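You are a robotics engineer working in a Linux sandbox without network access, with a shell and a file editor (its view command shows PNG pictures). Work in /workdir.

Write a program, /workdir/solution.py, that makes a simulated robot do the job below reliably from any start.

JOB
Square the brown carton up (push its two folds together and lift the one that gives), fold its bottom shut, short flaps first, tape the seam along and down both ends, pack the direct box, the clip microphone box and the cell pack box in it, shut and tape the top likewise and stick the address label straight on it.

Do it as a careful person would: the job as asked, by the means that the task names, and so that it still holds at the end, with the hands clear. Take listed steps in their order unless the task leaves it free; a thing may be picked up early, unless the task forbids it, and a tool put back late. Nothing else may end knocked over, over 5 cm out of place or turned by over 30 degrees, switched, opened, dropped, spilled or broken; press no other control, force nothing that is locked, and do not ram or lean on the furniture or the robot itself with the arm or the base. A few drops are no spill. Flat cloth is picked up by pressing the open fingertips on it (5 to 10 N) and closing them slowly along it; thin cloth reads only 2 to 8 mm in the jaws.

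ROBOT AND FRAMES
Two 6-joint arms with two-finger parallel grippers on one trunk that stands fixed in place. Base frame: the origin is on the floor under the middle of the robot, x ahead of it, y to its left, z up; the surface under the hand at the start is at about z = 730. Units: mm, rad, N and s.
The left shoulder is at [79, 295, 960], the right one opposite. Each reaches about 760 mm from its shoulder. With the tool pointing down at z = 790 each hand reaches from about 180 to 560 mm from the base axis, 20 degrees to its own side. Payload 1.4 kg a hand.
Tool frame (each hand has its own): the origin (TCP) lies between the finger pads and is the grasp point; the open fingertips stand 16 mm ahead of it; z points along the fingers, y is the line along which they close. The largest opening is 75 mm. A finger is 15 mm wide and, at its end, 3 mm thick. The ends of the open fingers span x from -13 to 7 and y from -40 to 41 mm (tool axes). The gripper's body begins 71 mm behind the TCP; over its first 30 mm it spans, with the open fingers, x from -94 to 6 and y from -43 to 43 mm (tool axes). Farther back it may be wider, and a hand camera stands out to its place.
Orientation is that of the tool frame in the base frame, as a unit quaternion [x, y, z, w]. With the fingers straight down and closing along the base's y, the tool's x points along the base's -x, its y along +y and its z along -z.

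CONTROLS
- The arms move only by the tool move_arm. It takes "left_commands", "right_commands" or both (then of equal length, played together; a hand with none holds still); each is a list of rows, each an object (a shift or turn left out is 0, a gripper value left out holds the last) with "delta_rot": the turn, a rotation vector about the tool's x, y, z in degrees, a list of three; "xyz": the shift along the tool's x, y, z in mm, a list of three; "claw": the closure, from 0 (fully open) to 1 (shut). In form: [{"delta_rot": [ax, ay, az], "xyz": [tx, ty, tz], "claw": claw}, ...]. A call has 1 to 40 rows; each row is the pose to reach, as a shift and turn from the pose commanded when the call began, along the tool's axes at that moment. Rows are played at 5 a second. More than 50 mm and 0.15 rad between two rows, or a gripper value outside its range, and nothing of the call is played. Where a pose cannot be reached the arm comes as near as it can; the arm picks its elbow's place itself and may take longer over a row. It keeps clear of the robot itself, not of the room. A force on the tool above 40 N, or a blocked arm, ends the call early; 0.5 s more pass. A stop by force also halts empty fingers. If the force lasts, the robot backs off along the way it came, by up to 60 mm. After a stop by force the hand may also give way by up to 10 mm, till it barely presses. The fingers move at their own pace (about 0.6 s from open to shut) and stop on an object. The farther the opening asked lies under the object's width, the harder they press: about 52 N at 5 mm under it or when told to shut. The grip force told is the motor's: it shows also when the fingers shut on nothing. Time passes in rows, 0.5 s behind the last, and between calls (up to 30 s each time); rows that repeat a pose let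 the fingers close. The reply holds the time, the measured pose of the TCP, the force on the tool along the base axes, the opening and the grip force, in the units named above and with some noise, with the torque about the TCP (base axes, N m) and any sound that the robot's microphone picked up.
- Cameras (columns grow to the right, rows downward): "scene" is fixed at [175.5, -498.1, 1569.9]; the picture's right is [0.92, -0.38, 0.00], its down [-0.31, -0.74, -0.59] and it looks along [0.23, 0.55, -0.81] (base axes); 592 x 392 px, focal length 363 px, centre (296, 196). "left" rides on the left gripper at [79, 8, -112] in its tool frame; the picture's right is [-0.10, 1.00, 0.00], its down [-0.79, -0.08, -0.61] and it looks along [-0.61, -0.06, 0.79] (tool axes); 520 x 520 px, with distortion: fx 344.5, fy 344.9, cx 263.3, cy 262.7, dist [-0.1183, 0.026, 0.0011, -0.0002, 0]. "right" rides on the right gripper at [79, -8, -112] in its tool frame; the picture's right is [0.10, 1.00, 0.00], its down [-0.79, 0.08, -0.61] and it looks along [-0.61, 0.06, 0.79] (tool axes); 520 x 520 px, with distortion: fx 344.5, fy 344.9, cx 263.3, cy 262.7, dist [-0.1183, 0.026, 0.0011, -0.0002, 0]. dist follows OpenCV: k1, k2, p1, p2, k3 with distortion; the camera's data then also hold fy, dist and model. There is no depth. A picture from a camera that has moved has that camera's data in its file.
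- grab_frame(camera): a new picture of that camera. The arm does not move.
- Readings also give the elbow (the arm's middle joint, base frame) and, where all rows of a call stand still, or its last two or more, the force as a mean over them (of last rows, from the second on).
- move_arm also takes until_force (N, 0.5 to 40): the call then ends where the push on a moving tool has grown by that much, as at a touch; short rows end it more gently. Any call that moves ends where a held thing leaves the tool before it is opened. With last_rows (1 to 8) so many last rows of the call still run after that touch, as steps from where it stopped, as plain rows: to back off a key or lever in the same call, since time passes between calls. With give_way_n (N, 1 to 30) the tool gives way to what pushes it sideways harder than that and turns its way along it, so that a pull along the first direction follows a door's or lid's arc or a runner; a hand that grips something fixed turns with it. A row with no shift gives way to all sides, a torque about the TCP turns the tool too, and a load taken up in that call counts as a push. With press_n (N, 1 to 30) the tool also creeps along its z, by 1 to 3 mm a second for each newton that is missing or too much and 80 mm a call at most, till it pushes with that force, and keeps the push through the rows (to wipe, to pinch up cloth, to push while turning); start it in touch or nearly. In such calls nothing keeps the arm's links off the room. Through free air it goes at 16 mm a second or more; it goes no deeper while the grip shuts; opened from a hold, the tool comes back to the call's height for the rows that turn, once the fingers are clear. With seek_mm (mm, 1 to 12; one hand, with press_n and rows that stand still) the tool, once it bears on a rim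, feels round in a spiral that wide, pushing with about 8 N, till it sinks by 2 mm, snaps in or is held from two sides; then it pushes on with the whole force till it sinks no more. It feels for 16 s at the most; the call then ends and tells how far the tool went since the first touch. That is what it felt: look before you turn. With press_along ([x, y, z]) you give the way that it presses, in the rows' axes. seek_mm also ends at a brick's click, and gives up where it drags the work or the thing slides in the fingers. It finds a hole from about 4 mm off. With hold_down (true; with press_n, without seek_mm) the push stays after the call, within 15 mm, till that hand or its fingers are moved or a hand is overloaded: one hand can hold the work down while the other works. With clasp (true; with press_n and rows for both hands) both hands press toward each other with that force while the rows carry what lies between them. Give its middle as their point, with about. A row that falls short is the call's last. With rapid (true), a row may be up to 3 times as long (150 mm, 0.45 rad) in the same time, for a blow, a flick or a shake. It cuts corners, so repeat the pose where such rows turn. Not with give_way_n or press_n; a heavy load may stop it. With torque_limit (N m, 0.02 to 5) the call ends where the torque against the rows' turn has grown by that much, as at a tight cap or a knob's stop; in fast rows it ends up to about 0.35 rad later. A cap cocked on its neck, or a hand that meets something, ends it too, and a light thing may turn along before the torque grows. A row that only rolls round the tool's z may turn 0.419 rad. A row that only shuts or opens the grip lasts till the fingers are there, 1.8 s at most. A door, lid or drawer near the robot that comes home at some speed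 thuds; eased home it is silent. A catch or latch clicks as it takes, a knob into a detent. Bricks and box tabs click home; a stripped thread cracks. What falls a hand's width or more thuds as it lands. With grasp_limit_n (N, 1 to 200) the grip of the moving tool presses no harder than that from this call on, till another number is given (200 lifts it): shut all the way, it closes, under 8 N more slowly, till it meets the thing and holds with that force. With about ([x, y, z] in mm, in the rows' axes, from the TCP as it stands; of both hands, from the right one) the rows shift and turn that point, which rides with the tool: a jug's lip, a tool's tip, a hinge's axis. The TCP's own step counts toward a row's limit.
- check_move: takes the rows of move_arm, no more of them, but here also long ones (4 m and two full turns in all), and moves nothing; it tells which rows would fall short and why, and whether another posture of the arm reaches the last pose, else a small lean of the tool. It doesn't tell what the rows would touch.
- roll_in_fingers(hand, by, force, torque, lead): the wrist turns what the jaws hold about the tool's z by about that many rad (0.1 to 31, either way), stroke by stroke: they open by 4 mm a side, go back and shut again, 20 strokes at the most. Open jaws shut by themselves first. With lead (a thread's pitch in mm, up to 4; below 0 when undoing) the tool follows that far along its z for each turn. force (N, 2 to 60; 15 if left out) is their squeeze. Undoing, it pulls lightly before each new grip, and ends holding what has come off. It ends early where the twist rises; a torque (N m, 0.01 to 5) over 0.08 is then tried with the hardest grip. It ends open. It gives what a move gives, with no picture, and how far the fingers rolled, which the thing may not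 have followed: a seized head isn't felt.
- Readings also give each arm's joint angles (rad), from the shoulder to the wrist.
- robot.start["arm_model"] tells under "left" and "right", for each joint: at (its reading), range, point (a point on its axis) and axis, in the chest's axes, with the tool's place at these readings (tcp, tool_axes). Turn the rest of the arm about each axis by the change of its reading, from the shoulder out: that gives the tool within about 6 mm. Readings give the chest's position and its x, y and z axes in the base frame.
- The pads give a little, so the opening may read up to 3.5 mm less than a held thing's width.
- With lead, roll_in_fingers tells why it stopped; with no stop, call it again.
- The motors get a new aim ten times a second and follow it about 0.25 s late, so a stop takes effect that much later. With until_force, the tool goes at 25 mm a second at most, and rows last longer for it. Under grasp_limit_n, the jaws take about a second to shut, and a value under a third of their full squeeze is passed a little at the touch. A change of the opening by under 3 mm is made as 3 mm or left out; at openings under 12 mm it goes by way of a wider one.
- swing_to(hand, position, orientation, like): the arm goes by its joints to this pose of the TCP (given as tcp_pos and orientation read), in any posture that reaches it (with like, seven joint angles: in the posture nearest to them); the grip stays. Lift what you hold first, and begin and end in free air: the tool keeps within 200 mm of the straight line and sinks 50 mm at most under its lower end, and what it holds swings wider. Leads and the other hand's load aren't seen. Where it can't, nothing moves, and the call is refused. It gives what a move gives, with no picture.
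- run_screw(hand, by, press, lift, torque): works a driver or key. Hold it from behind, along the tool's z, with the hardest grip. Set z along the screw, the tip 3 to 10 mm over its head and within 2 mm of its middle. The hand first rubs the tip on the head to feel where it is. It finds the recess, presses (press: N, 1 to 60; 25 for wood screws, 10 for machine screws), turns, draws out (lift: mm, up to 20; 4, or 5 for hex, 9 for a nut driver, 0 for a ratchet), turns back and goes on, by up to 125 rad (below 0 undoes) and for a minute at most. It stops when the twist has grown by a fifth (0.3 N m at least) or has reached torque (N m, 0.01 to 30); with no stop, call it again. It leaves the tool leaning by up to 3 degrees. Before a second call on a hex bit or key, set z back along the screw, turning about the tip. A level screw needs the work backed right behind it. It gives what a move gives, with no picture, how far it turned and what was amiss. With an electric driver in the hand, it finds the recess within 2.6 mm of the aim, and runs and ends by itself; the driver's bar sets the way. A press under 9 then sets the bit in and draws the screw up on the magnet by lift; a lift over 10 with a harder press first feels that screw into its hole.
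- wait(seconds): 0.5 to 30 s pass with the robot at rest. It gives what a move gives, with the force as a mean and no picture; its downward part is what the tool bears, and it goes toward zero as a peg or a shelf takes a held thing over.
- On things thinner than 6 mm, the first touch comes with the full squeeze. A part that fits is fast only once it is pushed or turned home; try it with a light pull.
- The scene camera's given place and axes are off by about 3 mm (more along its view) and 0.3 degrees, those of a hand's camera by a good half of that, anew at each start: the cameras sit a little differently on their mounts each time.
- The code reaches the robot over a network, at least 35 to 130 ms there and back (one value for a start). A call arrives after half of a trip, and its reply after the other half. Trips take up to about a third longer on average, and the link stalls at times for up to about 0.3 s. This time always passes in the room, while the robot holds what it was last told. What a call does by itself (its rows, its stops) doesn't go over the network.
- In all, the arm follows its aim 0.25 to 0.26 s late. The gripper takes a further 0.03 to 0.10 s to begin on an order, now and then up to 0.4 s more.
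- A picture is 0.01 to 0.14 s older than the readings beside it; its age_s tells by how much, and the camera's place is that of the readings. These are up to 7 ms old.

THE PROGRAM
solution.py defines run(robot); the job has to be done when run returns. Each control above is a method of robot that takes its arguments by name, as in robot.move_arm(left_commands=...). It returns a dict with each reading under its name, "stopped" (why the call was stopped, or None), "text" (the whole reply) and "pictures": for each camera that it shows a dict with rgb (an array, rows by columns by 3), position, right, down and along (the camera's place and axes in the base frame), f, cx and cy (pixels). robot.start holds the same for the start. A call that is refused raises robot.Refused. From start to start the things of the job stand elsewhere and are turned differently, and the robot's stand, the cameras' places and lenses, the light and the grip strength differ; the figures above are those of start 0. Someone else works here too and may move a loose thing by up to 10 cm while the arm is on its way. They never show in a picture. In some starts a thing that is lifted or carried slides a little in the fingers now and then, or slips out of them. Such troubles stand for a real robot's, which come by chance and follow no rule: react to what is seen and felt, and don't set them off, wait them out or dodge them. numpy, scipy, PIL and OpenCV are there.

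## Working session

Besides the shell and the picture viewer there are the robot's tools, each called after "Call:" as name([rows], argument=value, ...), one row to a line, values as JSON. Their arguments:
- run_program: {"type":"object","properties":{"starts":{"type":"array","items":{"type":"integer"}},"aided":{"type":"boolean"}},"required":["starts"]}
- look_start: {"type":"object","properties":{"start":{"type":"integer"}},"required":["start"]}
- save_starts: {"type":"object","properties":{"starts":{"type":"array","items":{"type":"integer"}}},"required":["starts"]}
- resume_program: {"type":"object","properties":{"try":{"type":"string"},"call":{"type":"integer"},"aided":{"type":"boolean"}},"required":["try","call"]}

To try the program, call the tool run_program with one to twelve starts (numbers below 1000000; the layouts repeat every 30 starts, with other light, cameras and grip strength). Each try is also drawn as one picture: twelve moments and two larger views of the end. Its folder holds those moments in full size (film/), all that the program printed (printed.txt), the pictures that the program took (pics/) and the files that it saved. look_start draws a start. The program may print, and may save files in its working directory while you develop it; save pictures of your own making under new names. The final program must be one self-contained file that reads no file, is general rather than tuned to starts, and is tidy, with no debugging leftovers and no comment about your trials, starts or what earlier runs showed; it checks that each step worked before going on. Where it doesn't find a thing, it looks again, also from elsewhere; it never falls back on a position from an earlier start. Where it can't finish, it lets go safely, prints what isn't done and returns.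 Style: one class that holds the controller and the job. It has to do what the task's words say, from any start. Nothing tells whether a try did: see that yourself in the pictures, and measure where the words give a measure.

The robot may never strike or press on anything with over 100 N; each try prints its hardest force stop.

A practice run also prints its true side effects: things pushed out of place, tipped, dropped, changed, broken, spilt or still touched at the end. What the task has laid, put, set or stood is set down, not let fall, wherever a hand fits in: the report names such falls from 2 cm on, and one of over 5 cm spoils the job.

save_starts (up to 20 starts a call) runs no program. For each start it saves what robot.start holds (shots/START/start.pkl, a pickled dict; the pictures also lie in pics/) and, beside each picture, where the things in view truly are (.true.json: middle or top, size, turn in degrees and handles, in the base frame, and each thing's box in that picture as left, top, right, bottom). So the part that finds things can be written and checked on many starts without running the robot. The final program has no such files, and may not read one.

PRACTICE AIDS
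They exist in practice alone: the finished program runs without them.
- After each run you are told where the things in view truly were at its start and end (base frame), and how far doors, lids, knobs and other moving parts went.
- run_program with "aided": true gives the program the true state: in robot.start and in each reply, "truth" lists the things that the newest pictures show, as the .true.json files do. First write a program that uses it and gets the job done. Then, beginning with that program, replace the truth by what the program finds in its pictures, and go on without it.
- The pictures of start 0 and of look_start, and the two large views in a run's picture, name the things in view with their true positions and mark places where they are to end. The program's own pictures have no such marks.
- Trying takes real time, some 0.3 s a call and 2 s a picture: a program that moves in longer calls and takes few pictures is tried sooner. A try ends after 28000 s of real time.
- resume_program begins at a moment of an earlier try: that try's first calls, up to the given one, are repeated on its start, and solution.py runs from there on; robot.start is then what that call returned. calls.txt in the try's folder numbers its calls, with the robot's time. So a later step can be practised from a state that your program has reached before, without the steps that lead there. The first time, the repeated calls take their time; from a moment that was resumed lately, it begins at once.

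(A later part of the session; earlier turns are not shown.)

```bash
cd /workdir && cat src/d_stations.py src/e_handling.py
```

```text
    # ---------------------------------------------------------------------------------- places to work at

    def frame(self):
        """The carton's middle and heading."""
        carton = self.things['carton']
        return carton.p, rz(bearing(carton.R[:, 0]) - 90)

    def posed_carton(self, turns, c, Y, shape):
        """A copy of the carton after so many quarter turns away from the robot."""
        carton = copy.copy(self.things['carton'])
        carton.p, carton.R, carton.shape = c, Y @ ry(90 * turns) @ ON_ITS_FRONT, vec(*shape)
        self.stand(carton)
        return carton

    def set_carton(self, turns, c, Y, shape):
        self.turns, self.things['carton'] = turns, self.posed_carton(turns, c, Y, shape)

    def on_table(self, points):
        """How far inside the table's front and left edges the outermost point lies."""
        local = (points - self.table.p) @ self.table.R
        return np.minimum(local[..., 0], -local[..., 1]).min(-1)

    def ease(self, hand, poses, width, skip=(), load=None):
        """For each pose, the smaller of the arm's clearance and its joints' slack (1 mm for 0.01 rad)."""
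        q = self.inverse(hand, (np.array([p for p, _ in poses]), np.array([R for _, R in poses])))
        ease = 100 * slack(q)
        good = ease > -10
        if good.any():
            ease[good] = np.minimum(ease[good], self.clearance(hand, q[good], ('arm', *skip), width, load))
        return ease

    def rehearsal(self, station, c, Y):
        """The outermost tool poses (hand, poses, width, load) and the shapes of the carton in the work at a place."""
        gun = self.things['gun'], invert(GUN_WORK)
        straight, keys, cartons = np.r_[90, np.zeros(8)], [], []

        def tipping(middle, foot):
            end = level(middle, TABLE + foot) + Y @ vec(-15, 0, 0)
            poses = [at_fork(middle, Y, 0, 58, depth, 5) for depth in (-35, 28)]
            keys.append(('right', poses + [at_fork(end, Y, 90, 0, 28)], 45, None))

        def sliding(middle):
            keys.extend((hand, [astride(hand, level(middle, z) + Y @ vec(-44, 0, 0), Y, 52, 42, 15)
                                for z in (800, 900)], WIDEST, None) for hand in HANDS)

        if station == 'square':
            tube = level(c, TABLE + 74) + Y @ vec(0, 70, 0)
            keys += [(hand, [at_fold(hand, c, Y, 10, z) for z in (4, 70)], FOLD_WIDTH[hand], None) for hand in HANDS]
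            keys.append(('right', [in_notch(tube + Y @ vec(0, -100, -70), Y, a)[0] for a in (60, 100, 135)], 60, None))
            tipping(tube, 121)
            cartons = [self.posed_carton(LYING, c + Y @ vec(0, y, 0), Y, np.r_[shear, np.zeros(8)])
                       for y, shear in ((0, 2), (70, 90), (120, 135))]
        for turns in {'tape': STANDING, 'pack': [UPRIGHT]}.get(station, []):
            middle = level(c, STANDING[turns])
            cartons.append(self.posed_carton(turns, middle, Y, np.r_[90, [90 * (turns == UPRIGHT)] * 4, np.zeros(4)]))
            for hand in HANDS:
                folds = [on_short_flap(hand, middle, Y, *a)[0] for a in ((0, 56, 25), (90,), (145,))]
                if station == 'pack':
                    folds += [on_short_flap(hand, middle, Y, 0, 35, 65)[0], inside_short_flap(hand, middle, Y, 0)[0]]
                else:
                    folds += [on_long_flap(hand, middle, Y, *a)[0] for a in ((0, 56, 18), (90,))]
                keys.append((hand, folds, 0, None))
            if turns == UPRIGHT:
                sliding(middle)
            if station == 'tape':
                keys.append(('left', [on_both_flaps(middle, Y, 48)[0], over_the_gun(middle, Y, 0),
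                                      over_the_gun(middle, Y, 50)], 40, None))
                way = ((-150, -50, 80), (-116, -50, 80), (-86, 18, 76), (20, 12, 35), (88, 12, 3), (119, -55, 3),
                       (220, -55, 45))
                keys.append(('right', [compose(gun_at(middle, Y, vec(3, y, z), raised), GUN_WORK)
                                       for y, z, raised in way], 22, gun))
        if station == 'tape':
            keys += [(hand, [astride(hand, level(c, 851) + Y @ vec(-44, 0, 0), Y, 62, 45, 15),
                             astride(hand, level(c, 848) + Y @ vec(15, 0, 0), Y, -10, 45, 15)], WIDEST, None)
                     for hand in HANDS]
            tube = level(c, TABLE + 74) + Y @ vec(15, 0, 0)
            tipping(tube, 53)
            cartons.append(self.posed_carton(LYING_AGAIN, tube, Y, np.r_[90, [90] * 4, np.zeros(4)]))
        if station == 'pack':
            cartons.append(self.posed_carton(UPRIGHT, c, Y, np.r_[90, [90] * 4, -60, -60, 0, 0]))
            keys += [('left', [self.packing_pose(name, level(c, STANDING[UPRIGHT]), Y, up)[0] for up in (6, 95)],
                      60, None) for name in BOXES]
        return keys, cartons

    def comfort(self, station, c, Y, skip=()):
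        """The least room, slack and support that a place offers for its work."""
        keys, cartons = self.rehearsal(station, c, Y)
        skip = ('table', 'carton', *BOXES, *skip)
        eases = [self.ease(hand, poses, width, skip + ('gun',) * bool(load), load).min()
                 for hand, poses, width, load in keys]
        for carton in cartons:
            points = np.vstack([lattice(piece, 70) for piece in parts_of(carton)])
            eases += [gaps(np.c_[points, np.zeros(len(points))], self.obstacles(skip)),
                      self.on_table(carton.p[None]) - (65 if station == 'square' else 55)]
        return min(eases)

    def best_place(self, station, wanted, skip=(), enough=18):
        """The most comfortable place for a station, and of good ones the nearest to the wanted x, y and yaw."""
        def worth(x):
            return (min(self.comfort(station, level(x, TABLE), rz(x[2]), skip), enough)
                    - 0.03 * np.linalg.norm((x - wanted) * (1, 1, 3)))

        starts = [wanted + (dx, dy, 0) for dx in (0, -35, 40) for dy in (0, -60, 60)]
        scores = [worth(x) for x in starts]
        best, score = starts[np.argmax(scores)], max(scores)
        for size in (24, 24, 12, 12, 6):
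            for step in np.vstack([np.eye(3), -np.eye(3)]) * (size, size, size / 3):
                value = worth(best + step)
                if value > score:
                    best, score = best + step, value
        return level(best, TABLE), rz(best[2])

    def choose_stations(self):
        """Settles where the carton is squared, taped and packed; the gun and the boxes will make way."""
        self.stations['tape'] = self.best_place('tape', vec(440, -110, 3), ['gun'])
        self.stations['pack'] = self.best_place('pack', vec(410, 45, 0), ['gun'])
        self.stations['square'] = self.frame()
        if self.comfort('square', *self.frame(), ['gun']) < 10:
            self.stations['square'] = self.best_place('square', vec(440, -160, 0), ['gun'], 25)

    def reserved(self, stations):
        """Balls that fill the room which the arms and the carton need at these stations."""
        balls, cartons = [], []
        for station in stations:
            keys, shapes = self.rehearsal(station, *self.stations[station])
            cartons += shapes
            for hand, poses, width, load in keys:
                for pose in poses:
                    q = self.inverse(hand, pose)
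                    balls += [] if np.isnan(q).any() else [self.balls(hand, q, width, load)]
        if 'square' in stations:
            (a, A), (b, B) = self.frame(), self.stations['square']
            spin = wrap(bearing(B[:, 0]) - bearing(A[:, 0]))
            cartons += [self.posed_carton(LYING, a + (b - a) * share, rz(spin * part_way) @ A, self.things['carton'].shape)
                        for share in (0, 1) for part_way in np.linspace(0, 1, 1 + int(abs(spin) / 15))]
        points = np.vstack([lattice(piece, 50) for carton in cartons for piece in parts_of(carton)])
        balls = np.vstack(balls + [np.c_[points, np.full(len(points), 8)]])
        return balls[balls[:, 2] - balls[:, 3] < TABLE + 85]

    def room_for(self, thing, reserved):
        """How far a thing is from the reserved room, from all other things and from the table's edges."""
        pieces = parts_of(thing, hidden=True)
        points = np.vstack([lattice(piece, 30) for piece in pieces])
        others = self.obstacles(('table', 'carton', thing.name))
        return min(gaps(reserved, pieces), gaps(np.c_[points, np.zeros(len(points))], others) - 8,
                   self.on_table(points) + 8)

    def free_places(self, thing, reserved, xs, ys, yaws):
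        """Copies of a thing at places on the table, each with its room, if it has any."""
        places = []
        for x, y in itertools.product(xs, ys):
            ball = vec(x, y, thing.p[2], 20)[None]
            if ball_gaps(ball, reserved) < 0 or self.on_table(ball[:, :3]) < 25:
                continue
            near = reserved[np.linalg.norm(reserved[:, :2] - (x, y), axis=1) < 260]
            for yaw in yaws:
                moved = copy.copy(thing)
                moved.p, moved.R = ball[0, :3], rz(yaw)
                places.append((self.room_for(moved, near if len(near) else reserved), moved))
        return [place for place in places if place[0] > -10]

    # ------------------------------------------------------------------------------- taking and setting down

    def holding(self, hand, width):
        return abs(self.reply[hand + '_width'] - width) < 9 and self.reply[hand + '_gripper_force'] > 4

    def bearing_load(self, hand, pose, *loads):
        """The aim for a pose with the weight of what the hand holds, and further loads."""
        thing = self.load(hand)
        if thing:
            weight = 3.5 if thing.name == 'gun' else 1.5
            loads += ((compose(compose(pose, thing.grip), (vec(25 * (thing.name == 'gun'), 0, 0), np.eye(3)))[0], weight * UP),)
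        return self.pushing(hand, pose, *loads) if loads else pose

    def check_grip(self, hand):
        """Measures in the hand's picture how its load lies between the pads."""
        thing = self.load(hand)
        if not self.holding(hand, thing.girth):
            raise RuntimeError(f'the {thing.name} has left the hand')
        views, old = [self.picture(hand)], copy.copy(thing)
        self.fit([thing], views, (12, 6, 4), spread=(8, 8, 6))
        if thing.match < 0.45:
            views.append(self.picture('scene'))
            tries = []
            for along, spin in itertools.product((0, -30, 30, -60, 60, -90, 90), (0, -20, 20)):
                vars(thing).update(vars(old))
                p, R = self.pose(hand)
                swing = turn(R[:, 1] * np.radians(spin))
                thing.p, thing.R = p + swing @ (old.p + along * old.R[:, 0] - p), swing @ old.R
                self.fit([thing], views, (18, 9, 4), spread=(20, 12, 10))
                tries.append(copy.copy(thing))
            best = max(tries, key=lambda tried: tried.match)
            vars(thing).update(vars(best if best.match > 0.5 and best.doubt < 8 else old))
        if np.linalg.norm(thing.p - old.p) + 50 * np.linalg.norm(turn_between(thing.R, old.R)) < 1.5 * thing.doubt:
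            thing.p, thing.R, thing.grip = old.p, old.R, old.grip

    def take(self, hand, name, grip, girth, force):
        """Takes a thing from the table with a grip given in its frame, and lifts it."""
        def at(up):
            return shifted(compose((self.things[name].p, self.things[name].R), grip), up * UP)

        opening = min(WIDEST, girth + (44 if name == 'gun' else 20))
        for _ in range(3):
            self.approach(name, lambda: {hand: at(60)}, {hand: opening})
            self.move({hand: at(22)}, hold=1)
            self.move({hand: shifted(at(0), self.settle(hand, at(22)))}, step=10, hold=1)
            self.grip(hand, 0, grasp_limit_n=force)
            thing = self.things[name]
            if self.holding(hand, girth):
                self.homes.setdefault(name, (thing.p, thing.R))
                thing.holder, thing.girth = hand, girth
                thing.grip = compose(invert(self.pose(hand)), (thing.p, thing.R))
                thing.grip = np.r_[thing.grip[0][0], invert(grip)[0][1], thing.grip[0][2]], invert(grip)[1]
                try:
                    self.move({hand: [self.bearing_load(hand, at(up)) for up in (12, 60)]}, step=12, hold=3)
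                    self.check_grip(hand)
                    return thing
                except RuntimeError:
                    if self.holding(hand, girth):
                        raise
                    self.lose(thing)
            self.grip(hand, opening)
            self.move({hand: at(60)})
            self.look(name)
        raise RuntimeError(f'the {name} does not stay in the hand')

    def lose(self, thing):
        """Takes a thing that is no longer held to lie on the table under the hand."""
        height = 29 if thing.name == 'gun' else thing.parts[0].half[2]
        thing.p, thing.R, thing.holder = level(thing.p, TABLE + height), rz(bearing(thing.R[:, 0])), None

    def set_down(self, hand, place):
        """Sets the hand's load down on the table with a pose, and leaves it."""
        thing = self.load(hand)

        def at(up):
            return shifted(compose(place, invert(thing.grip)), up * UP)

        self.travel(hand, self.bearing_load(hand, at(50)), hold=2)
        self.check_grip(hand)
        self.move({hand: self.bearing_load(hand, at(12))}, step=15, hold=1)
        self.move({hand: at(-1)}, step=5, hold=2)
        self.grip(hand, min(WIDEST, thing.girth + (44 if thing.name == 'gun' else 20)))
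        thing.holder, thing.p, thing.R = None, *place
        self.move({hand: at(60)}, hold=1)
        self.glance(thing.name)

    def grip_ease(self, hand, thing, grips, opening, skip=()):
        """For each grip, how easily a hand gets to a thing with it and away again."""
        poses = [shifted(compose((thing.p, thing.R), grip), up * UP) for grip in grips for up in (0, 60)]
        ease = self.ease(hand, poses, opening, (thing.name, 'table', *skip))
        ground = [(p + hand_balls(hand, opening)[:12, :3] @ R.T)[:, 2].min() - TABLE - 20 for p, R in poses[::2]]
        return np.minimum(ease.reshape(-1, 2).min(1), ground)

    # -------------------------------------------------------------------------------------- clearing the way

    def packing_pose(self, name, c, Y, up):
        """The left tool's pose, and the box's, with a box so high over its place in the upright carton."""
        (x, y), offset, lean = PACKING[name]
        box = self.things[name]
        tilt = rx(np.interp(up, (95, 185), (0, -12))) @ ry(np.interp(up, (14, 185), (lean, 0)))
        place = c + Y @ vec(x, y, box.parts[0].half[2] - 45 + up), Y @ tilt @ rz(90)
        return compose(place, box_grip(box, 180, 0, offset, 11)[0]), place

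    def packing_grips(self, box):
        return [box_grip(box, yaw, 0, PACKING[box.name][1], 11)[0] for yaw in (180, 0)]

    def readiness(self, box):
        """How easily the left hand could take a box for packing, with the open carton at its packing place."""
        present = self.things['carton']
        self.things['carton'] = self.posed_carton(UPRIGHT, *self.stations['pack'], np.r_[90, [90] * 4, -40, -40, 0, 0])
        ease = self.grip_ease('left', box, self.packing_grips(box), 2 * box.parts[0].half[1] + 20).max()
        self.things['carton'] = present
        return ease

    def transfer_plan(self, hand, box, places):
        """The best (worth, grip, girth, place) to take a box to one of some (worth, box) places with a hand."""
        yaws = range(0, 360, 90 if box.parts[0].half[0] < 32 else 180)
        grips = [box_grip(box, yaw, pitch, 0, 18) + (abs(pitch),)
                 for yaw in yaws for pitch in (0, 12, -12, 24, -24, 36, -36, 45, -45, 52, -52, 60, -60)]
        opening = min(WIDEST, max(girth for _, girth, _ in grips) + 20)
        start = self.grip_ease(hand, box, [grip for grip, _, _ in grips], opening)
        usable = [k for k in np.argsort(-start)[:8] if start[k] > -1]
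        plans = []
        for worth, place in places[:40] if usable else []:
            for spin in yaws if len(yaws) == 2 else (0, 180):
                turned = copy.copy(place)
                turned.R = place.R @ rz(spin)
                end = self.grip_ease(hand, turned, [grips[k][0] for k in usable], opening)
                plans += [(min(start[k], there, 12) + worth - 0.05 * grips[k][2], *grips[k][:2], (turned.p, turned.R))
                          for k, there in zip(usable, end) if there > -1]
        return max(plans, key=lambda plan: plan[0], default=None)

    def transfer(self, hand, name, plan):
        self.take(hand, name, *plan[1:3], 25)
        self.set_down(hand, plan[3])

    def parking_places(self, box, reserved):
        """Places for a box that are out of the way and handy for packing, the best first."""
        places = self.free_places(box, reserved, range(230, 560, 30), range(170, 520, 30), range(0, 180, 30))
        places = sorted(places, key=lambda place: -min(place[0], 25))[:160]
        places = [(min(room, self.readiness(moved), 20) + 0.02 * moved.p[1], moved) for room, moved in places]
        return sorted(places, key=lambda place: -place[0])

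    def park_boxes(self):
        """Moves each box that is in the way, or not handy for packing, to the left."""
        reserved = self.reserved(self.stations if self.things['carton'].shape[SHEAR] < 20 else ['pack'])
        waiting = [name for name in BOXES if name not in self.packed]
        for _ in range(3 * len(waiting) + 1):
            state = {name: min(self.room_for(self.things[name], reserved), self.readiness(self.things[name]))
                     for name in waiting}
            for name in sorted(waiting, key=lambda name: -self.things[name].p[1]):
                box = self.things[name]
                if state[name] > 8:
                    continue
                places = [place for place in self.parking_places(box, reserved) if place[0] > state[name] + 12]
                plan = self.transfer_plan('left', box, places)
                if plan:
                    self.transfer('left', name, plan)
                    break
                plan = self.relay_plan(box) if places else None
                if plan:
                    self.transfer('right', name, plan)
                    self.rest('right')
                    break
            else:
                return

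    def relay_plan(self, box):
        """A plan for the right hand to bring a box to where the left one gets it well."""
        points = np.vstack([lattice(piece, 40) for piece in parts_of(self.things['carton'])])
        places = self.free_places(box, np.c_[points, np.full(len(points), 8)], range(280, 620, 40), range(-160, 240, 40),
                                  range(0, 180, 45))
        grips = [box_grip(box, yaw, pitch, 0, 18)[0] for yaw in (0, 180) for pitch in (0, 24)]
        places = [(min(room, self.grip_ease('left', moved, grips, WIDEST).max(), 12) - 0.01 * moved.p[1], moved)
                  for room, moved in places if room > 5 and np.linalg.norm(moved.p - box.p) > 50]
        return self.transfer_plan('right', box, sorted([p for p in places if p[0] > 4], key=lambda place: -place[0]))

    def carry_gun(self, place):
        self.take('right', 'gun', GUN_CARRY, 22, 200)
        self.set_down('right', place)

    def ready_gun(self):
        """Turns the gun to where the right hand can take it for work, clear of the carton's stations."""
        gun = self.things['gun']
        reserved = self.reserved(self.stations if self.things['carton'].shape[SHEAR] < 20 else ['tape'])
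        places = self.free_places(gun, reserved, range(300, 600, 30), range(-620, -330, 30), range(20, 120, 10))
        places = sorted(places, key=lambda place: -min(place[0], 30))
        worth = [min(room, self.grip_ease('right', moved, [GUN_CARRY, GUN_WORK], 66).min(), 20)
                 - 0.01 * np.linalg.norm(moved.p - gun.p) for room, moved in places]
        if not places or max(worth) < -5:
            raise RuntimeError('there is no place for the gun')
        best = places[np.argmax(worth)][1]
        self.gun_place = best.p, best.R
        self.carry_gun(self.gun_place)
        self.rest('right')

    def return_gun(self):
        home = self.homes['gun']
        for _ in range(3):
            gun = self.look('gun')
            if np.linalg.norm(gun.p - home[0]) < 20 and np.linalg.norm(turn_between(gun.R, home[1])) < 0.17:
                return
            self.carry_gun(home)
        raise RuntimeError('the gun is not back in its place')

    # --------------------------------------------------------------------------------- moving the flat carton

    def push_poses(self, c, yaw, pushes, lean, flip):
        """Poses of a hand whose two fingertips make each push, at its start and after each third."""
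        point, way, track, spin = pushes
        turned = rz(yaw + spin)
        points = level(c, TABLE + 4.5) + track @ rz(yaw).T + (turned @ point[:, None, :, None])[..., 0]
        R = turned @ rz(way)[:, None] @ ry(lean) @ rz(180 * (not flip)) @ DOWN
        return points - R @ vec(-9 if flip else 6, 0, 16), R

    def push_options(self, c, yaw, pushes):
        """The pushes that can be made on the flat carton at a place: index, hand, lean, flip and where it ends."""
        _, _, track, spin = pushes
        middles = level(c, TABLE + 8) + track @ rz(yaw).T
        rim = np.vstack([lattice(part((0, 0, 0), half), 35) * side + shift for side in (1, -1)
                         for half, shift in (((0, 171, 0), vec(121 * side, 0, 0)), ((121, 0, 0), vec(0, 171 * side, 0)))])
        rims = middles[..., None, :] + rim @ np.swapaxes(rz(yaw + spin), -1, -2)
        room = gaps(np.concatenate([rims, 0 * rims[..., :1]], -1), self.obstacles(('table', 'carton')))
        support = self.on_table(middles[..., None, :])
        good = ((room[:, 1:].min(1) > np.minimum(room[:, 0] - 1, 12))
                & (support[:, 1:].min(1) > np.minimum(support[:, 0] - 1, 70)))
        ways = [(hand, lean, flip) for hand in HANDS
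                for lean, flip in ((0, 0), (-20, 0), (15, 0), (-20, 1), (30, 0), (-40, 0), (-40, 1))]
        postures = np.array([self.inverse(hand, self.push_poses(c, yaw, pushes, lean, flip)) for hand, lean, flip in ways])
        easy = np.minimum(slack(postures).min(-1), 0.3) - 0.005 * np.arange(len(ways))[:, None] % 0.035
        chosen, options = easy.argmax(0), []
        for hand in HANDS:
            picked = [k for k in np.flatnonzero(good & (easy.max(0) > 0.08)) if ways[chosen[k]][0] == hand]
            if picked:
                free = self.clearance(hand, postures[chosen[picked], picked][:, ::3], ('table', 'carton', 'arm'), WIDEST)
                options += [(k, *ways[chosen[k]], middles[k, -1], yaw + spin[k, -1])
                            for k, room in zip(picked, free.min(1)) if room > 16]
        return options

    def next_push(self, pushes):
        """The first push of the best series that a beam search finds toward the squaring place."""
        goal, heading = self.stations['square']

        def miss(c, yaw):
            return np.linalg.norm((c - goal)[:2]) + 3 * abs(wrap(yaw - bearing(heading[:, 0])))

        c, Y = self.frame()
        beam = [(miss(c, bearing(Y[:, 0])), None, c, bearing(Y[:, 0]))]
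        best = beam[0][:2]
        for depth in range(1, 10):
            reached = {}
            for _, first, c, yaw in beam:
                for option in self.push_options(c, yaw, pushes):
                    end = option[-2:]
                    reached.setdefault(tuple(np.r_[end[0][:2] / 25, end[1] / 10].round()), (miss(*end), first or option, *end))
            beam = sorted(reached.values(), key=lambda entry: entry[0])[:8]
            if beam and beam[0][0] + 10 * depth < best[0]:
                best = beam[0][0] + 10 * depth, beam[0][1]
            if not beam or best[0] < 10 * depth + 22:
                break
        return best[1]

    def move_flat_carton(self):
        """Pushes the flat carton about by its edges till it lies well for squaring."""
        pushes = flat_pushes()
        wanted = min(self.comfort('square', *self.stations['square']) - 5, 10)
        for _ in range(20):
            option = None if self.comfort('square', *self.frame()) > wanted else self.next_push(pushes)
            if option is None:
                return
            index, hand, lean, flip = option[:4]

            def track(back=0, up=0):
                c, Y = self.frame()
                points, R = self.push_poses(c, bearing(Y[:, 0]), pushes, lean, flip)
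                return [(p + up * UP - back * Y @ rz(pushes[1][index])[:, 0], axes) for p, axes in zip(points[index], R[index])]

            self.approach('carton', lambda: {hand: track(14, 40)[0]}, {hand: WIDEST})
            self.move({hand: track(11, 3)[0]}, step=12, hold=1)
            lead = self.settle(hand, track(11, 3)[0])
            self.move({hand: [shifted(pose, lead) for pose in track()]}, step=10, hold=2)
            self.move({hand: shifted(self.aimed(hand), 45 * UP + 6 * unit(track()[-2][0] - track()[-1][0]))}, step=12, hold=1)
            self.set_carton(LYING, option[4], rz(option[5]), self.things['carton'].shape)
            self.look('carton')
```

```bash
cd /workdir && cat src/f_carton.py src/g_tape.py
```

```text
    # ------------------------------------------------------------------------------------------- squaring

    def seat_in_folds(self):
        """Sets a fingertip's edge into the groove of each fold of the flat carton, with a light touch."""
        self.approach('carton', lambda: {hand: at_fold(hand, *self.frame(), 10, 60) for hand in HANDS}, FOLD_WIDTH)
        c, Y = self.frame()
        lead, ground = {hand: np.zeros(3) for hand in HANDS}, {}

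        def at(hand, out, up=0):
            return shifted(at_fold(hand, c, Y, out - 5 * (hand == 'left'), FOLD_HEIGHT[hand] + up), lead[hand])

        def lag():
            p, R = self.aimed('right')
            return (p + R @ FOLD_SPOT['right'] - self.spot('right', FOLD_SPOT['right'])) @ Y[:, 1]

        for hand in HANDS:
            above = at_fold(hand, c, Y, 11, 12)
            self.move({hand: above}, step=15, hold=1)
            lead[hand] = self.settle(hand, above)
            ground[hand] = self.feel(hand, -UP, FOLD_SPOT[hand], 28)[2] - FOLD_HEEL[hand]
            lead[hand][2] = ground[hand] - TABLE
            self.move({hand: at(hand, 11 + 5 * (hand == 'left'), 6)}, step=5)
        self.move_both(at, (8, 3), (6,), step=3, hold=1)
        lead['right'][2] += ground['right'] + FOLD_HEIGHT['right'] - self.spot('right', FOLD_SPOT['right'])[2]
        free = lag()
        for out in np.arange(3, -14, -1.5):
            self.move_both(at, (out,), hold=1)
            if lag() > free + 2:
                return {hand: self.spot(hand, FOLD_SPOT[hand]) for hand in HANDS}
        raise RuntimeError('the fingers do not meet the folds')

    def raise_fold(self):
        """Pushes the folds together, lifts the right one and leads it up; gives where the right wall stands."""
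        edge = self.seat_in_folds()
        c, Y = self.frame()
        along = Y[:, 1]
        foot = level(edge['right'], TABLE + 4) + 143 * along

        def pressing(hand, point, force):
            return self.pushing(hand, tip_at(point, Y @ rx(FOLD_LEAN[hand]) @ DOWN, FOLD_SPOT[hand]), (point, force))

        def backing(force, down):
            return pressing('left', edge['left'] - FLEX * force * along, -force * along - down * UP)

        def squeezing(hand, force):
            if hand == 'left':
                return backing(force, 2 + 0.1 * force)
            up = np.interp(force, (3, 10), (0, 12))
            return pressing(hand, edge[hand] + (FLEX * force + up ** 2 / 690) * along + up * UP, force * along)

        def raising(hand, shear):
            force = np.interp(shear, (20, 37, 65, 90), (16, 9, 5, 3.5))
            if hand == 'left':
                return backing(force, 1.5)
            point = foot + Y @ rx(-shear) @ vec(0, -141, -2) + (2 * cos(shear) - np.interp(shear, (15, 90), (0, 4))) * UP
            return pressing(hand, point, Y @ rx(0.41 * shear) @ vec(0, force, 0))

        def check_resistance():
            if (edge['left'] - self.spot('left', FOLD_SPOT['left'])) @ along > 20:
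                raise RuntimeError('the carton has slipped from the fingers')

        for force in (3, 6, 10, 14, 17):
            self.move_both(squeezing, (force,), step=4, hold=1)
            check_resistance()
        for shears in ((12, 18, 24), (30, 36, 42, 48), range(54, 91, 6)):
            self.move_both(raising, *zip(shears), step=10, hold=1)
            check_resistance()
            self.set_carton(LYING, foot + (100 - 70 * cos(shears[-1])) * along, Y, np.r_[shears[-1], np.zeros(8)])
        return foot

    def overfold(self, foot, Y, start, farthest, seconds):
        """Leads the top of the right wall to an angle, holds it there and leads it back to upright."""
        def bearing_down(shear, down, ahead):
            pose, point = in_notch(foot, Y, shear)
            return self.pushing('right', pose, (point, ahead * Y[:, 1] - down * UP))

        ahead = 2 * np.sign(farthest - start)
        self.move({'right': [bearing_down(a, 6, ahead) for a in np.linspace(start, farthest, 6)]}, step=10)
        self.dwell(seconds)
        self.move({'right': [bearing_down(a, 4, 0) for a in np.linspace(farthest, 89, 8)]}, step=10, hold=2)
        above = in_notch(foot, Y, 89, 10)[0]
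        self.move({'right': [above, shifted(above, Y @ vec(0, -80, 20))]}, hold=2)
        self.set_carton(LYING, foot + 100 * Y[:, 1], Y, np.r_[90, np.zeros(8)])

    def square(self):
        """Opens the flat carton into a tube, and works its creases till they keep it square."""
        if self.things['carton'].shape[SHEAR] < 20:
            self.move_flat_carton()
            foot, Y = self.raise_fold(), self.frame()[1]
            pose, point = in_notch(foot, Y, 95)
            self.move({'right': self.pushing('right', pose, (point, Y @ vec(0, 2, -6)))})
            self.move({'left': [at_fold('left', foot + 26 * Y[:, 1], Y, out, up) for out, up in ((30, 15), (130, 60))]})
            with self.keeping('right'):
                self.rest('left')
            self.overfold(foot, Y, 95, 135, 12)
        for seconds, tolerance in ((25, 4.5), (30, 6), (None, 9)):
            shear = self.look('carton', [10] + [2] * 8).shape[SHEAR]
            if abs(shear - 90) < tolerance:
                return
            if seconds:
                c, Y = self.frame()
                foot = level(c, TABLE + 4) - (100 - 70 * cos(shear)) * Y[:, 1]
                self.travel('right', in_notch(foot, Y, shear + 1, 35)[0], FOLD_WIDTH['right'])
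                self.move({'right': in_notch(foot, Y, shear + 1, 5)[0]}, step=10)
                self.overfold(foot, Y, shear + 1, *((135, seconds) if shear < 90 else (140 - shear, 2)))
        raise RuntimeError('the carton is not square')

    # ------------------------------------------------------------------------------- turning and sliding it

    def open_end(self):
        """Where the flaps that point up, or toward the robot, begin in the carton's shape."""
        return BOTTOM if self.turns in (LYING, INVERTED) else TOP

    def tip_by_flap(self, place):
        """Stands the lying tube on its far end at a place, by the upper flap of its near end."""
        self.rest('left')
        self.approach('carton', lambda: {'right': at_fork(*self.frame(), 0, 58, -35, 5)}, {'right': 45})
        (c, Y), foot = self.frame(), STANDING[self.turns + 1] - TABLE
        self.move({'right': at_fork(c, Y, 0, 58, 28, 5)}, step=10, hold=1)
        self.move({'right': [at_fork(hinged_at(c, Y, foot, a), Y, a, 58, 28, min(5 + 1.3 * a, 18))
                             for a in (4, 10, 17, 24, 32)]}, step=12, hold=1)
        start = hinged_at(c, Y, foot, 32)
        self.move({'right': [at_fork(start, Y, 32, 58, 28, low) for low in np.linspace(14, 0, 5)]},
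                  width={'right': np.linspace(37, 0, 5)}, hold=3, grasp_limit_n=15)
        if self.reply['right_width'] < 1:
            raise RuntimeError('the flap is not between the fingers')
        way = []
        for share in np.linspace(0, 1, 8)[1:]:
            tipped = 32 + 58 * share
            middle, heading = blend((start, Y), place, min(1, 1.5 * share))
            height = hinged_at(c, Y, foot, tipped)[2] + 10 * min(1, 4 * share)
            way.append(at_fork(level(middle, height), heading, tipped, 90 - tipped, 28))
        self.move({'right': way}, hold=1)
        self.move({'right': at_fork(level(place[0], TABLE + foot + 1), place[1], 90, 0, 28)}, step=4, hold=1)
        self.grip('right', 30)
        self.set_carton(self.turns + 1, *place, self.things['carton'].shape)
        p, R = self.aimed('right')
        self.move({'right': (p + 52 * UP, place[1] @ ry(-20) @ place[1].T @ R)}, step=15, hold=1)
        self.rest('right')

    def clasping(self, hand, point, Y, pitch, force, out=0):
        """The aim for a hand that presses the carton's end wall beside a point of its middle plane."""
        inward = -SIDE[hand] * Y[:, 1]
        pose = astride(hand, point, Y, pitch, CLASP_LEAN, out - FLEX * force)
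        return self.pushing(hand, pose, (point - 104 * inward, force * (inward + 0.05 * UP)))

    def clasp_point(self, c, Y):
        return level(c, CLASP[self.turns][1]) + CLASP[self.turns][0] * Y[:, 0]

    def clasp(self, force):
        """Takes the carton between the hands."""
        pitch = CLASP[self.turns][2]

        def before(hand, out, up):
            c, Y = self.frame()
            return astride(hand, self.clasp_point(c, Y) + Y @ vec(-0.3 * out, 0, up), Y, pitch, CLASP_LEAN, out)

        self.approach('carton', lambda: {hand: before(hand, 22, 80) for hand in HANDS}, dict.fromkeys(HANDS, WIDEST))
        self.move_both(before, (16, 0))
        self.move_both(before, (3, 0), step=10)
        self.move_both(self.clasping, (self.clasp_point(*self.frame()), self.frame()[1], pitch, force), step=6, hold=1)

    def tip_by_clasp(self, place):
        """Lays the standing carton down away from the robot, with its middle at a place."""
        self.clasp(10)
        (c, Y), turns = self.frame(), self.turns
        start, way = self.clasp_point(c, Y), []
        for tipped in np.linspace(0, 90, 13):
            point, heading = blend((start, Y), place, tipped / 90)
            height = TABLE + (start[2] - TABLE) * cos(tipped) + 118 * sin(tipped) + 10 * min(1, (95 - tipped) / 25)
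            way.append((level(point, height), heading, CLASP[turns][2] - 0.8 * tipped, 10))
        self.move_both(self.clasping, *way, step=12, hold=1)
        end, Y = level(place[0], TABLE + 118), place[1]
        self.move_both(self.clasping, (end, Y, -10, 10), step=5, hold=1)
        self.move_both(self.clasping, (end, Y, -10, 0), step=6)
        self.set_carton((turns + 1) % 4, *place, self.things['carton'].shape)
        self.move_both(self.clasping, (end + 10 * UP, Y, 0, 0, 25), (end + 70 * UP, Y, 10, 0, 40), step=15)

    def slide(self, place):
        """Slides the squared carton to a place."""
        self.clasp(8)
        pitch, end, Y = CLASP[self.turns][2], self.clasp_point(*place), place[1]
        self.move_both(self.clasping, (end, Y, pitch, 8), step=15, hold=1)
        self.move_both(self.clasping, (end, Y, pitch, 0), step=6)
        self.set_carton(self.turns, *place, self.things['carton'].shape)
        self.move_both(self.clasping, (end, Y, pitch, 0, 16), (end + Y @ vec(-7, 0, 80), Y, pitch, 0, 22))

    def bring(self, station):
        """Sees to it that the carton stands well for the work at a station."""
        place = self.stations[station]
        for _ in range(4):
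            self.look('carton')
            c, Y = self.frame()
            near = np.linalg.norm((c - place[0])[:2]) < 8 and np.linalg.norm(turn_between(Y, place[1])) < 0.05
            if near or self.comfort(station, c, Y) > min(self.comfort(station, *place) - 4, 8):
                return
            self.slide(place)
        raise RuntimeError('the carton does not come to its place')

    def turn_to(self, turns):
        """Tips the carton away from the robot till it stands on the wanted end."""
        c, Y = self.stations['tape']
        while self.turns != turns:
            if self.turns in STANDING:
                self.tip_by_clasp((c + 15 * Y[:, 0], Y))
            else:
                self.tip_by_flap((c, Y))
            self.look('carton')

    # ------------------------------------------------------------------------------------------------ flaps

    def folding(self, contact):
        """A function that gives a hand's aim for pushing a flap with a force."""
        c, Y = self.frame()

        def aim(hand, angle, force=0, radius=56, out=0, up=0):
            pose, point, way = contact(hand, c + up * UP, Y, angle, radius, out)
            return self.pushing(hand, pose, (point, force * way))
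        return aim

    def lagging(self, contact, angle):
        """How far the hand that is the farther behind has stayed short of a flap's place at an angle."""
        touches = {hand: contact(hand, *self.frame(), angle) for hand in HANDS}
        return max((point - compose(self.pose(hand), compose(invert(pose), (point, pose[1])))[0]) @ way
                   for hand, (pose, point, way) in touches.items())

    def set_flaps(self, first, angle):
        shape = self.things['carton'].shape.copy()
        shape[first:first + 2] = angle
        self.things['carton'].shape = shape

    def fold_short_flaps(self):
        """Folds the short flaps far in and holds them there, so that they spring back no farther than level."""
        first = self.open_end()
        angle = self.things['carton'].shape[first:first + 2].min()
        start = (0, 0, 35, 65) if angle < -10 else (min(angle, 55), 0, 56, 25)
        self.approach('carton', lambda: {hand: self.folding(on_short_flap)(hand, *start) for hand in HANDS},
                      dict.fromkeys(HANDS, 0))
        aim = self.folding(on_short_flap)
        self.move_both(aim, *[(0, 2, 40, 15)] * bool(angle < -10), (start[0], 1), step=10, hold=1)
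        self.move_both(aim, *[(a, min(5, 2 + a / 4)) for a in np.linspace(start[0], 145, 20)[1:]], step=10, hold=2)
        self.dwell(20)
        lag = self.lagging(on_short_flap, 145)
        self.move_both(aim, *zip(np.linspace(130, 55, 6)), step=20)
        self.set_flaps(first, 85)
        self.move({hand: shifted(self.aimed(hand), self.frame()[1] @ vec(0, 50 * SIDE[hand], 65)) for hand in HANDS})
        if lag > 16:
            raise RuntimeError('a short flap does not go in')

    def fold_long_flaps(self):
        """Folds the long flaps shut and holds them there; they then stay more than half way down."""
        first = self.open_end()
        self.approach('carton', lambda: {hand: self.folding(on_long_flap)(hand, 0, 0, 56, 28, 45) for hand in HANDS},
                      dict.fromkeys(HANDS, 0))
        aim = self.folding(on_long_flap)
        self.move_both(aim, (0, 0, 56, 18))
        self.move_both(aim, (0, 0, 56, 2), step=8, hold=1)
        for angles in (range(6, 43, 6), range(46, 96, 7)):
            self.move_both(aim, *[(a, min(6, 1 + a / 4)) for a in angles], step=10, hold=2)
            if self.lagging(on_long_flap, angles[-1]) > 14:
                self.move_both(aim, *zip(np.linspace(angles[-1], 0, 5)), (0, 0, 56, 18), (0, 0, 56, 28, 45), step=15)
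                self.set_flaps(first, 70)
                raise RuntimeError('a long flap catches on a short one')
        self.dwell(15)
        c, Y = self.frame()

        def leaving(hand, x, y, z):
            return tip_at(c + Y @ vec(SIDE[hand] * x, SIDE[hand] * y, z), Y @ sideways(hand, 52, 8))

        self.move_both(leaving, (28, 15, 110), step=10)
        self.set_flaps(first + 2, 53)
        self.move_both(leaving, (0, 110, 125))

    def bend_flaps_out(self):
        """Bends the short flaps of the top outward, to make room for the hand."""
        self.approach('carton', lambda: {hand: self.folding(inside_short_flap)(hand, 0, 0, 55, 22, 45) for hand in HANDS},
                      dict.fromkeys(HANDS, 50))
        aim = self.folding(inside_short_flap)
        self.move_both(aim, (0, 0, 55, 22))
        self.move_both(aim, (0, 0, 55, 2), step=8)
        self.move_both(aim, *[(a, min(4, 1 + a / 5)) for a in np.linspace(5, 75, 8)], step=10, hold=3)
        self.move_both(aim, *zip(np.linspace(65, 25, 5)), (25, 0, 100, 10, 20), step=15)
        self.set_flaps(TOP, -37)
        self.rest('right')
        if self.look('carton', [1] * 5 + [12, 12, 3, 3]).shape[TOP:TOP + 2].max() > -15:
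            raise RuntimeError('a short flap is still in the way')

    # ----------------------------------------------------------------------------------------------- taping

    def gun_aim(self, y, z, raised, force=(0, 0)):
        """The right hand's aim for the roller at a place beside the middle of the carton's top, pressing along y and z."""
        (c, Y), gun = self.frame(), self.things['gun']
        pose = gun_at(c, Y, vec(2, y, z) + self.trim, raised)
        return self.bearing_load('right', compose(pose, invert(gun.grip)), (pose[0] + pose[1] @ ROLLER, Y @ vec(0, *force)))

    def roll(self, *stages):
        """Leads the roller from place to place, and trims its aim by what it misses where it does not press."""
        (c, Y), gun = self.frame(), self.things['gun']
        for y, z, raised, *force in stages:
            self.move({'right': self.gun_aim(y, z, raised, force or (0, 0))}, step=8, hold=1)
            miss = vec(2, y, z + 54) - (gun.p + gun.R @ ROLLER - c) @ Y
            self.trim = self.trim + np.clip(0.6 * miss, -6, 6) * (vec(0, *(force or (0, 0))) == 0)

    def check_gun(self):
        """Makes sure that the gun has not slid far in the fingers."""
        self.check_grip('right')
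        p, R = compose(self.things['gun'].grip, GUN_WORK)
        if np.linalg.norm(p) > 22 or np.linalg.norm(turn_between(np.eye(3), R)) > 0.25:
            raise RuntimeError('the gun has slid in the hand')

    def hold_flaps(self):
        """Presses both long flaps shut with the left hand."""
        pose, _, width = on_both_flaps(*self.frame(), 45, 25)
        self.approach('carton', lambda: {'left': on_both_flaps(*self.frame(), 45, 25)[0]}, {'left': width})
        way, widths = [], []
        for angle in np.linspace(45, 90, 10):
            pose, point, width = on_both_flaps(*self.frame(), angle)
            way.append(self.pushing('left', pose, (point, -np.interp(angle, (45, 90), (0, 10)) * UP)))
            widths.append(width)
        self.move({'left': way}, step=12, width={'left': widths}, hold=2)
        self.set_flaps(self.open_end() + 2, 90)
        if (self.spot('left', (6, 0, 16)) - point)[2] > 9:
            raise RuntimeError('the long flaps do not shut')

    def lay_tape(self):
        """Rolls the tape up the right wall, along the seam and down the left wall, and cuts it."""
        (c, Y), sounds = self.frame(), len(self.sounds)
        with self.keeping('left'):
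            self.move({'right': self.gun_aim(-140, -50, 80)}, hold=2)
            self.check_gun()
            self.roll((-130, -50, 80), (-122, -50, 80), *[(-116, z, 80, 5, 0) for z in (-50, -25, -4)])
            if not self.heard('rip', sounds):
                raise RuntimeError('the tape does not take on the carton')
            self.roll((-116, -2, 80, 1, 0), (-116, 8, 80), (-106, 20, 80), (-86, 18, 76), (-86, 18, 76))
            self.check_gun()
            self.roll((-86, 12, 75, 1, -2), (-84, 12, 75, 1, -5), (-80, 12, 73, 1, -7), (-60, 12, 70, 1, -7),
                      (-40, 12, 70, 1, -7))
        with self.keeping('right'):
            self.move({'left': shifted(self.aimed('left'), Y @ vec(0, 15, 50))}, step=8)
            self.move({'left': shifted(self.aimed('left'), Y @ vec(0, 100, 30))})
            self.travel('left', self.resting('left'), 0)
            self.roll(*[(y, 12, np.interp(y, (-40, 75), (70, 3)), 1, -7) for y in (-10, 20, 50, 75, 88)])
            self.travel('left', over_the_gun(c, Y, 55))
            self.move({'left': over_the_gun(c, Y, 8)})
            self.move({'left': self.pushing('left', over_the_gun(c, Y, 2), (c + Y @ vec(10, -45, 54), -12 * UP))},
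                      step=5, hold=1)
            self.check_gun()
            self.roll((94, 13, 3, 1, 0), (108, 14, 3, 1, 0), (119, 6, 3), (120, -12, 3))
            sounds = len(self.sounds)
            self.roll((116, -12, 3, -2, 0), *[(116, z, 3, -5, 0) for z in (-14, -25, -40, -55)], (119, -55, 3))
            laid = self.heard('rip', sounds)
            self.move({'left': over_the_gun(c, Y, 55)}, step=15)
            self.rest('left')
        for y in (126, 145, 170, 195, 220, 240, 260):
            if not self.heard('snap', sounds):
                self.roll((y, -55, np.interp(y, (120, 170), (10, 45))))
        if not (laid and self.heard('snap', sounds)):
            raise RuntimeError('the tape is not laid to its end and cut')

    def tape(self):
        """Tapes the folded end of the carton and puts the gun down again."""
        end = self.open_end()
        self.rest('left')
        self.take('right', 'gun', GUN_WORK, 22, 200)
        self.trim = np.zeros(3)
        self.travel('right', self.gun_aim(-190, -20, 75), hold=3)
        self.check_gun()
        with self.keeping('right'):
            self.hold_flaps()
        self.lay_tape()
        self.taped.append(end)
        self.set_flaps(end, 90)
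        self.set_down('right', self.gun_place)

    def shut(self):
        """Folds and tapes the end of the carton that points up, short flaps first."""
        end = self.open_end()
        if end not in self.taped:
            if self.things['carton'].shape[end:end + 2].min() < 75:
                self.fold_short_flaps()
            self.bring('tape')
            if self.things['carton'].shape[end + 2:end + 4].min() < 40:
                self.fold_long_flaps()
            self.tape()
        bend = np.zeros(9)
        bend[end + 2:end + 4] = 10
        if self.look('carton', bend).shape[end + 2:end + 4].min() < 72:
            self.taped.remove(end)
            raise RuntimeError('the tape does not hold the flaps')
        self.set_flaps(end + 2, 90)
```

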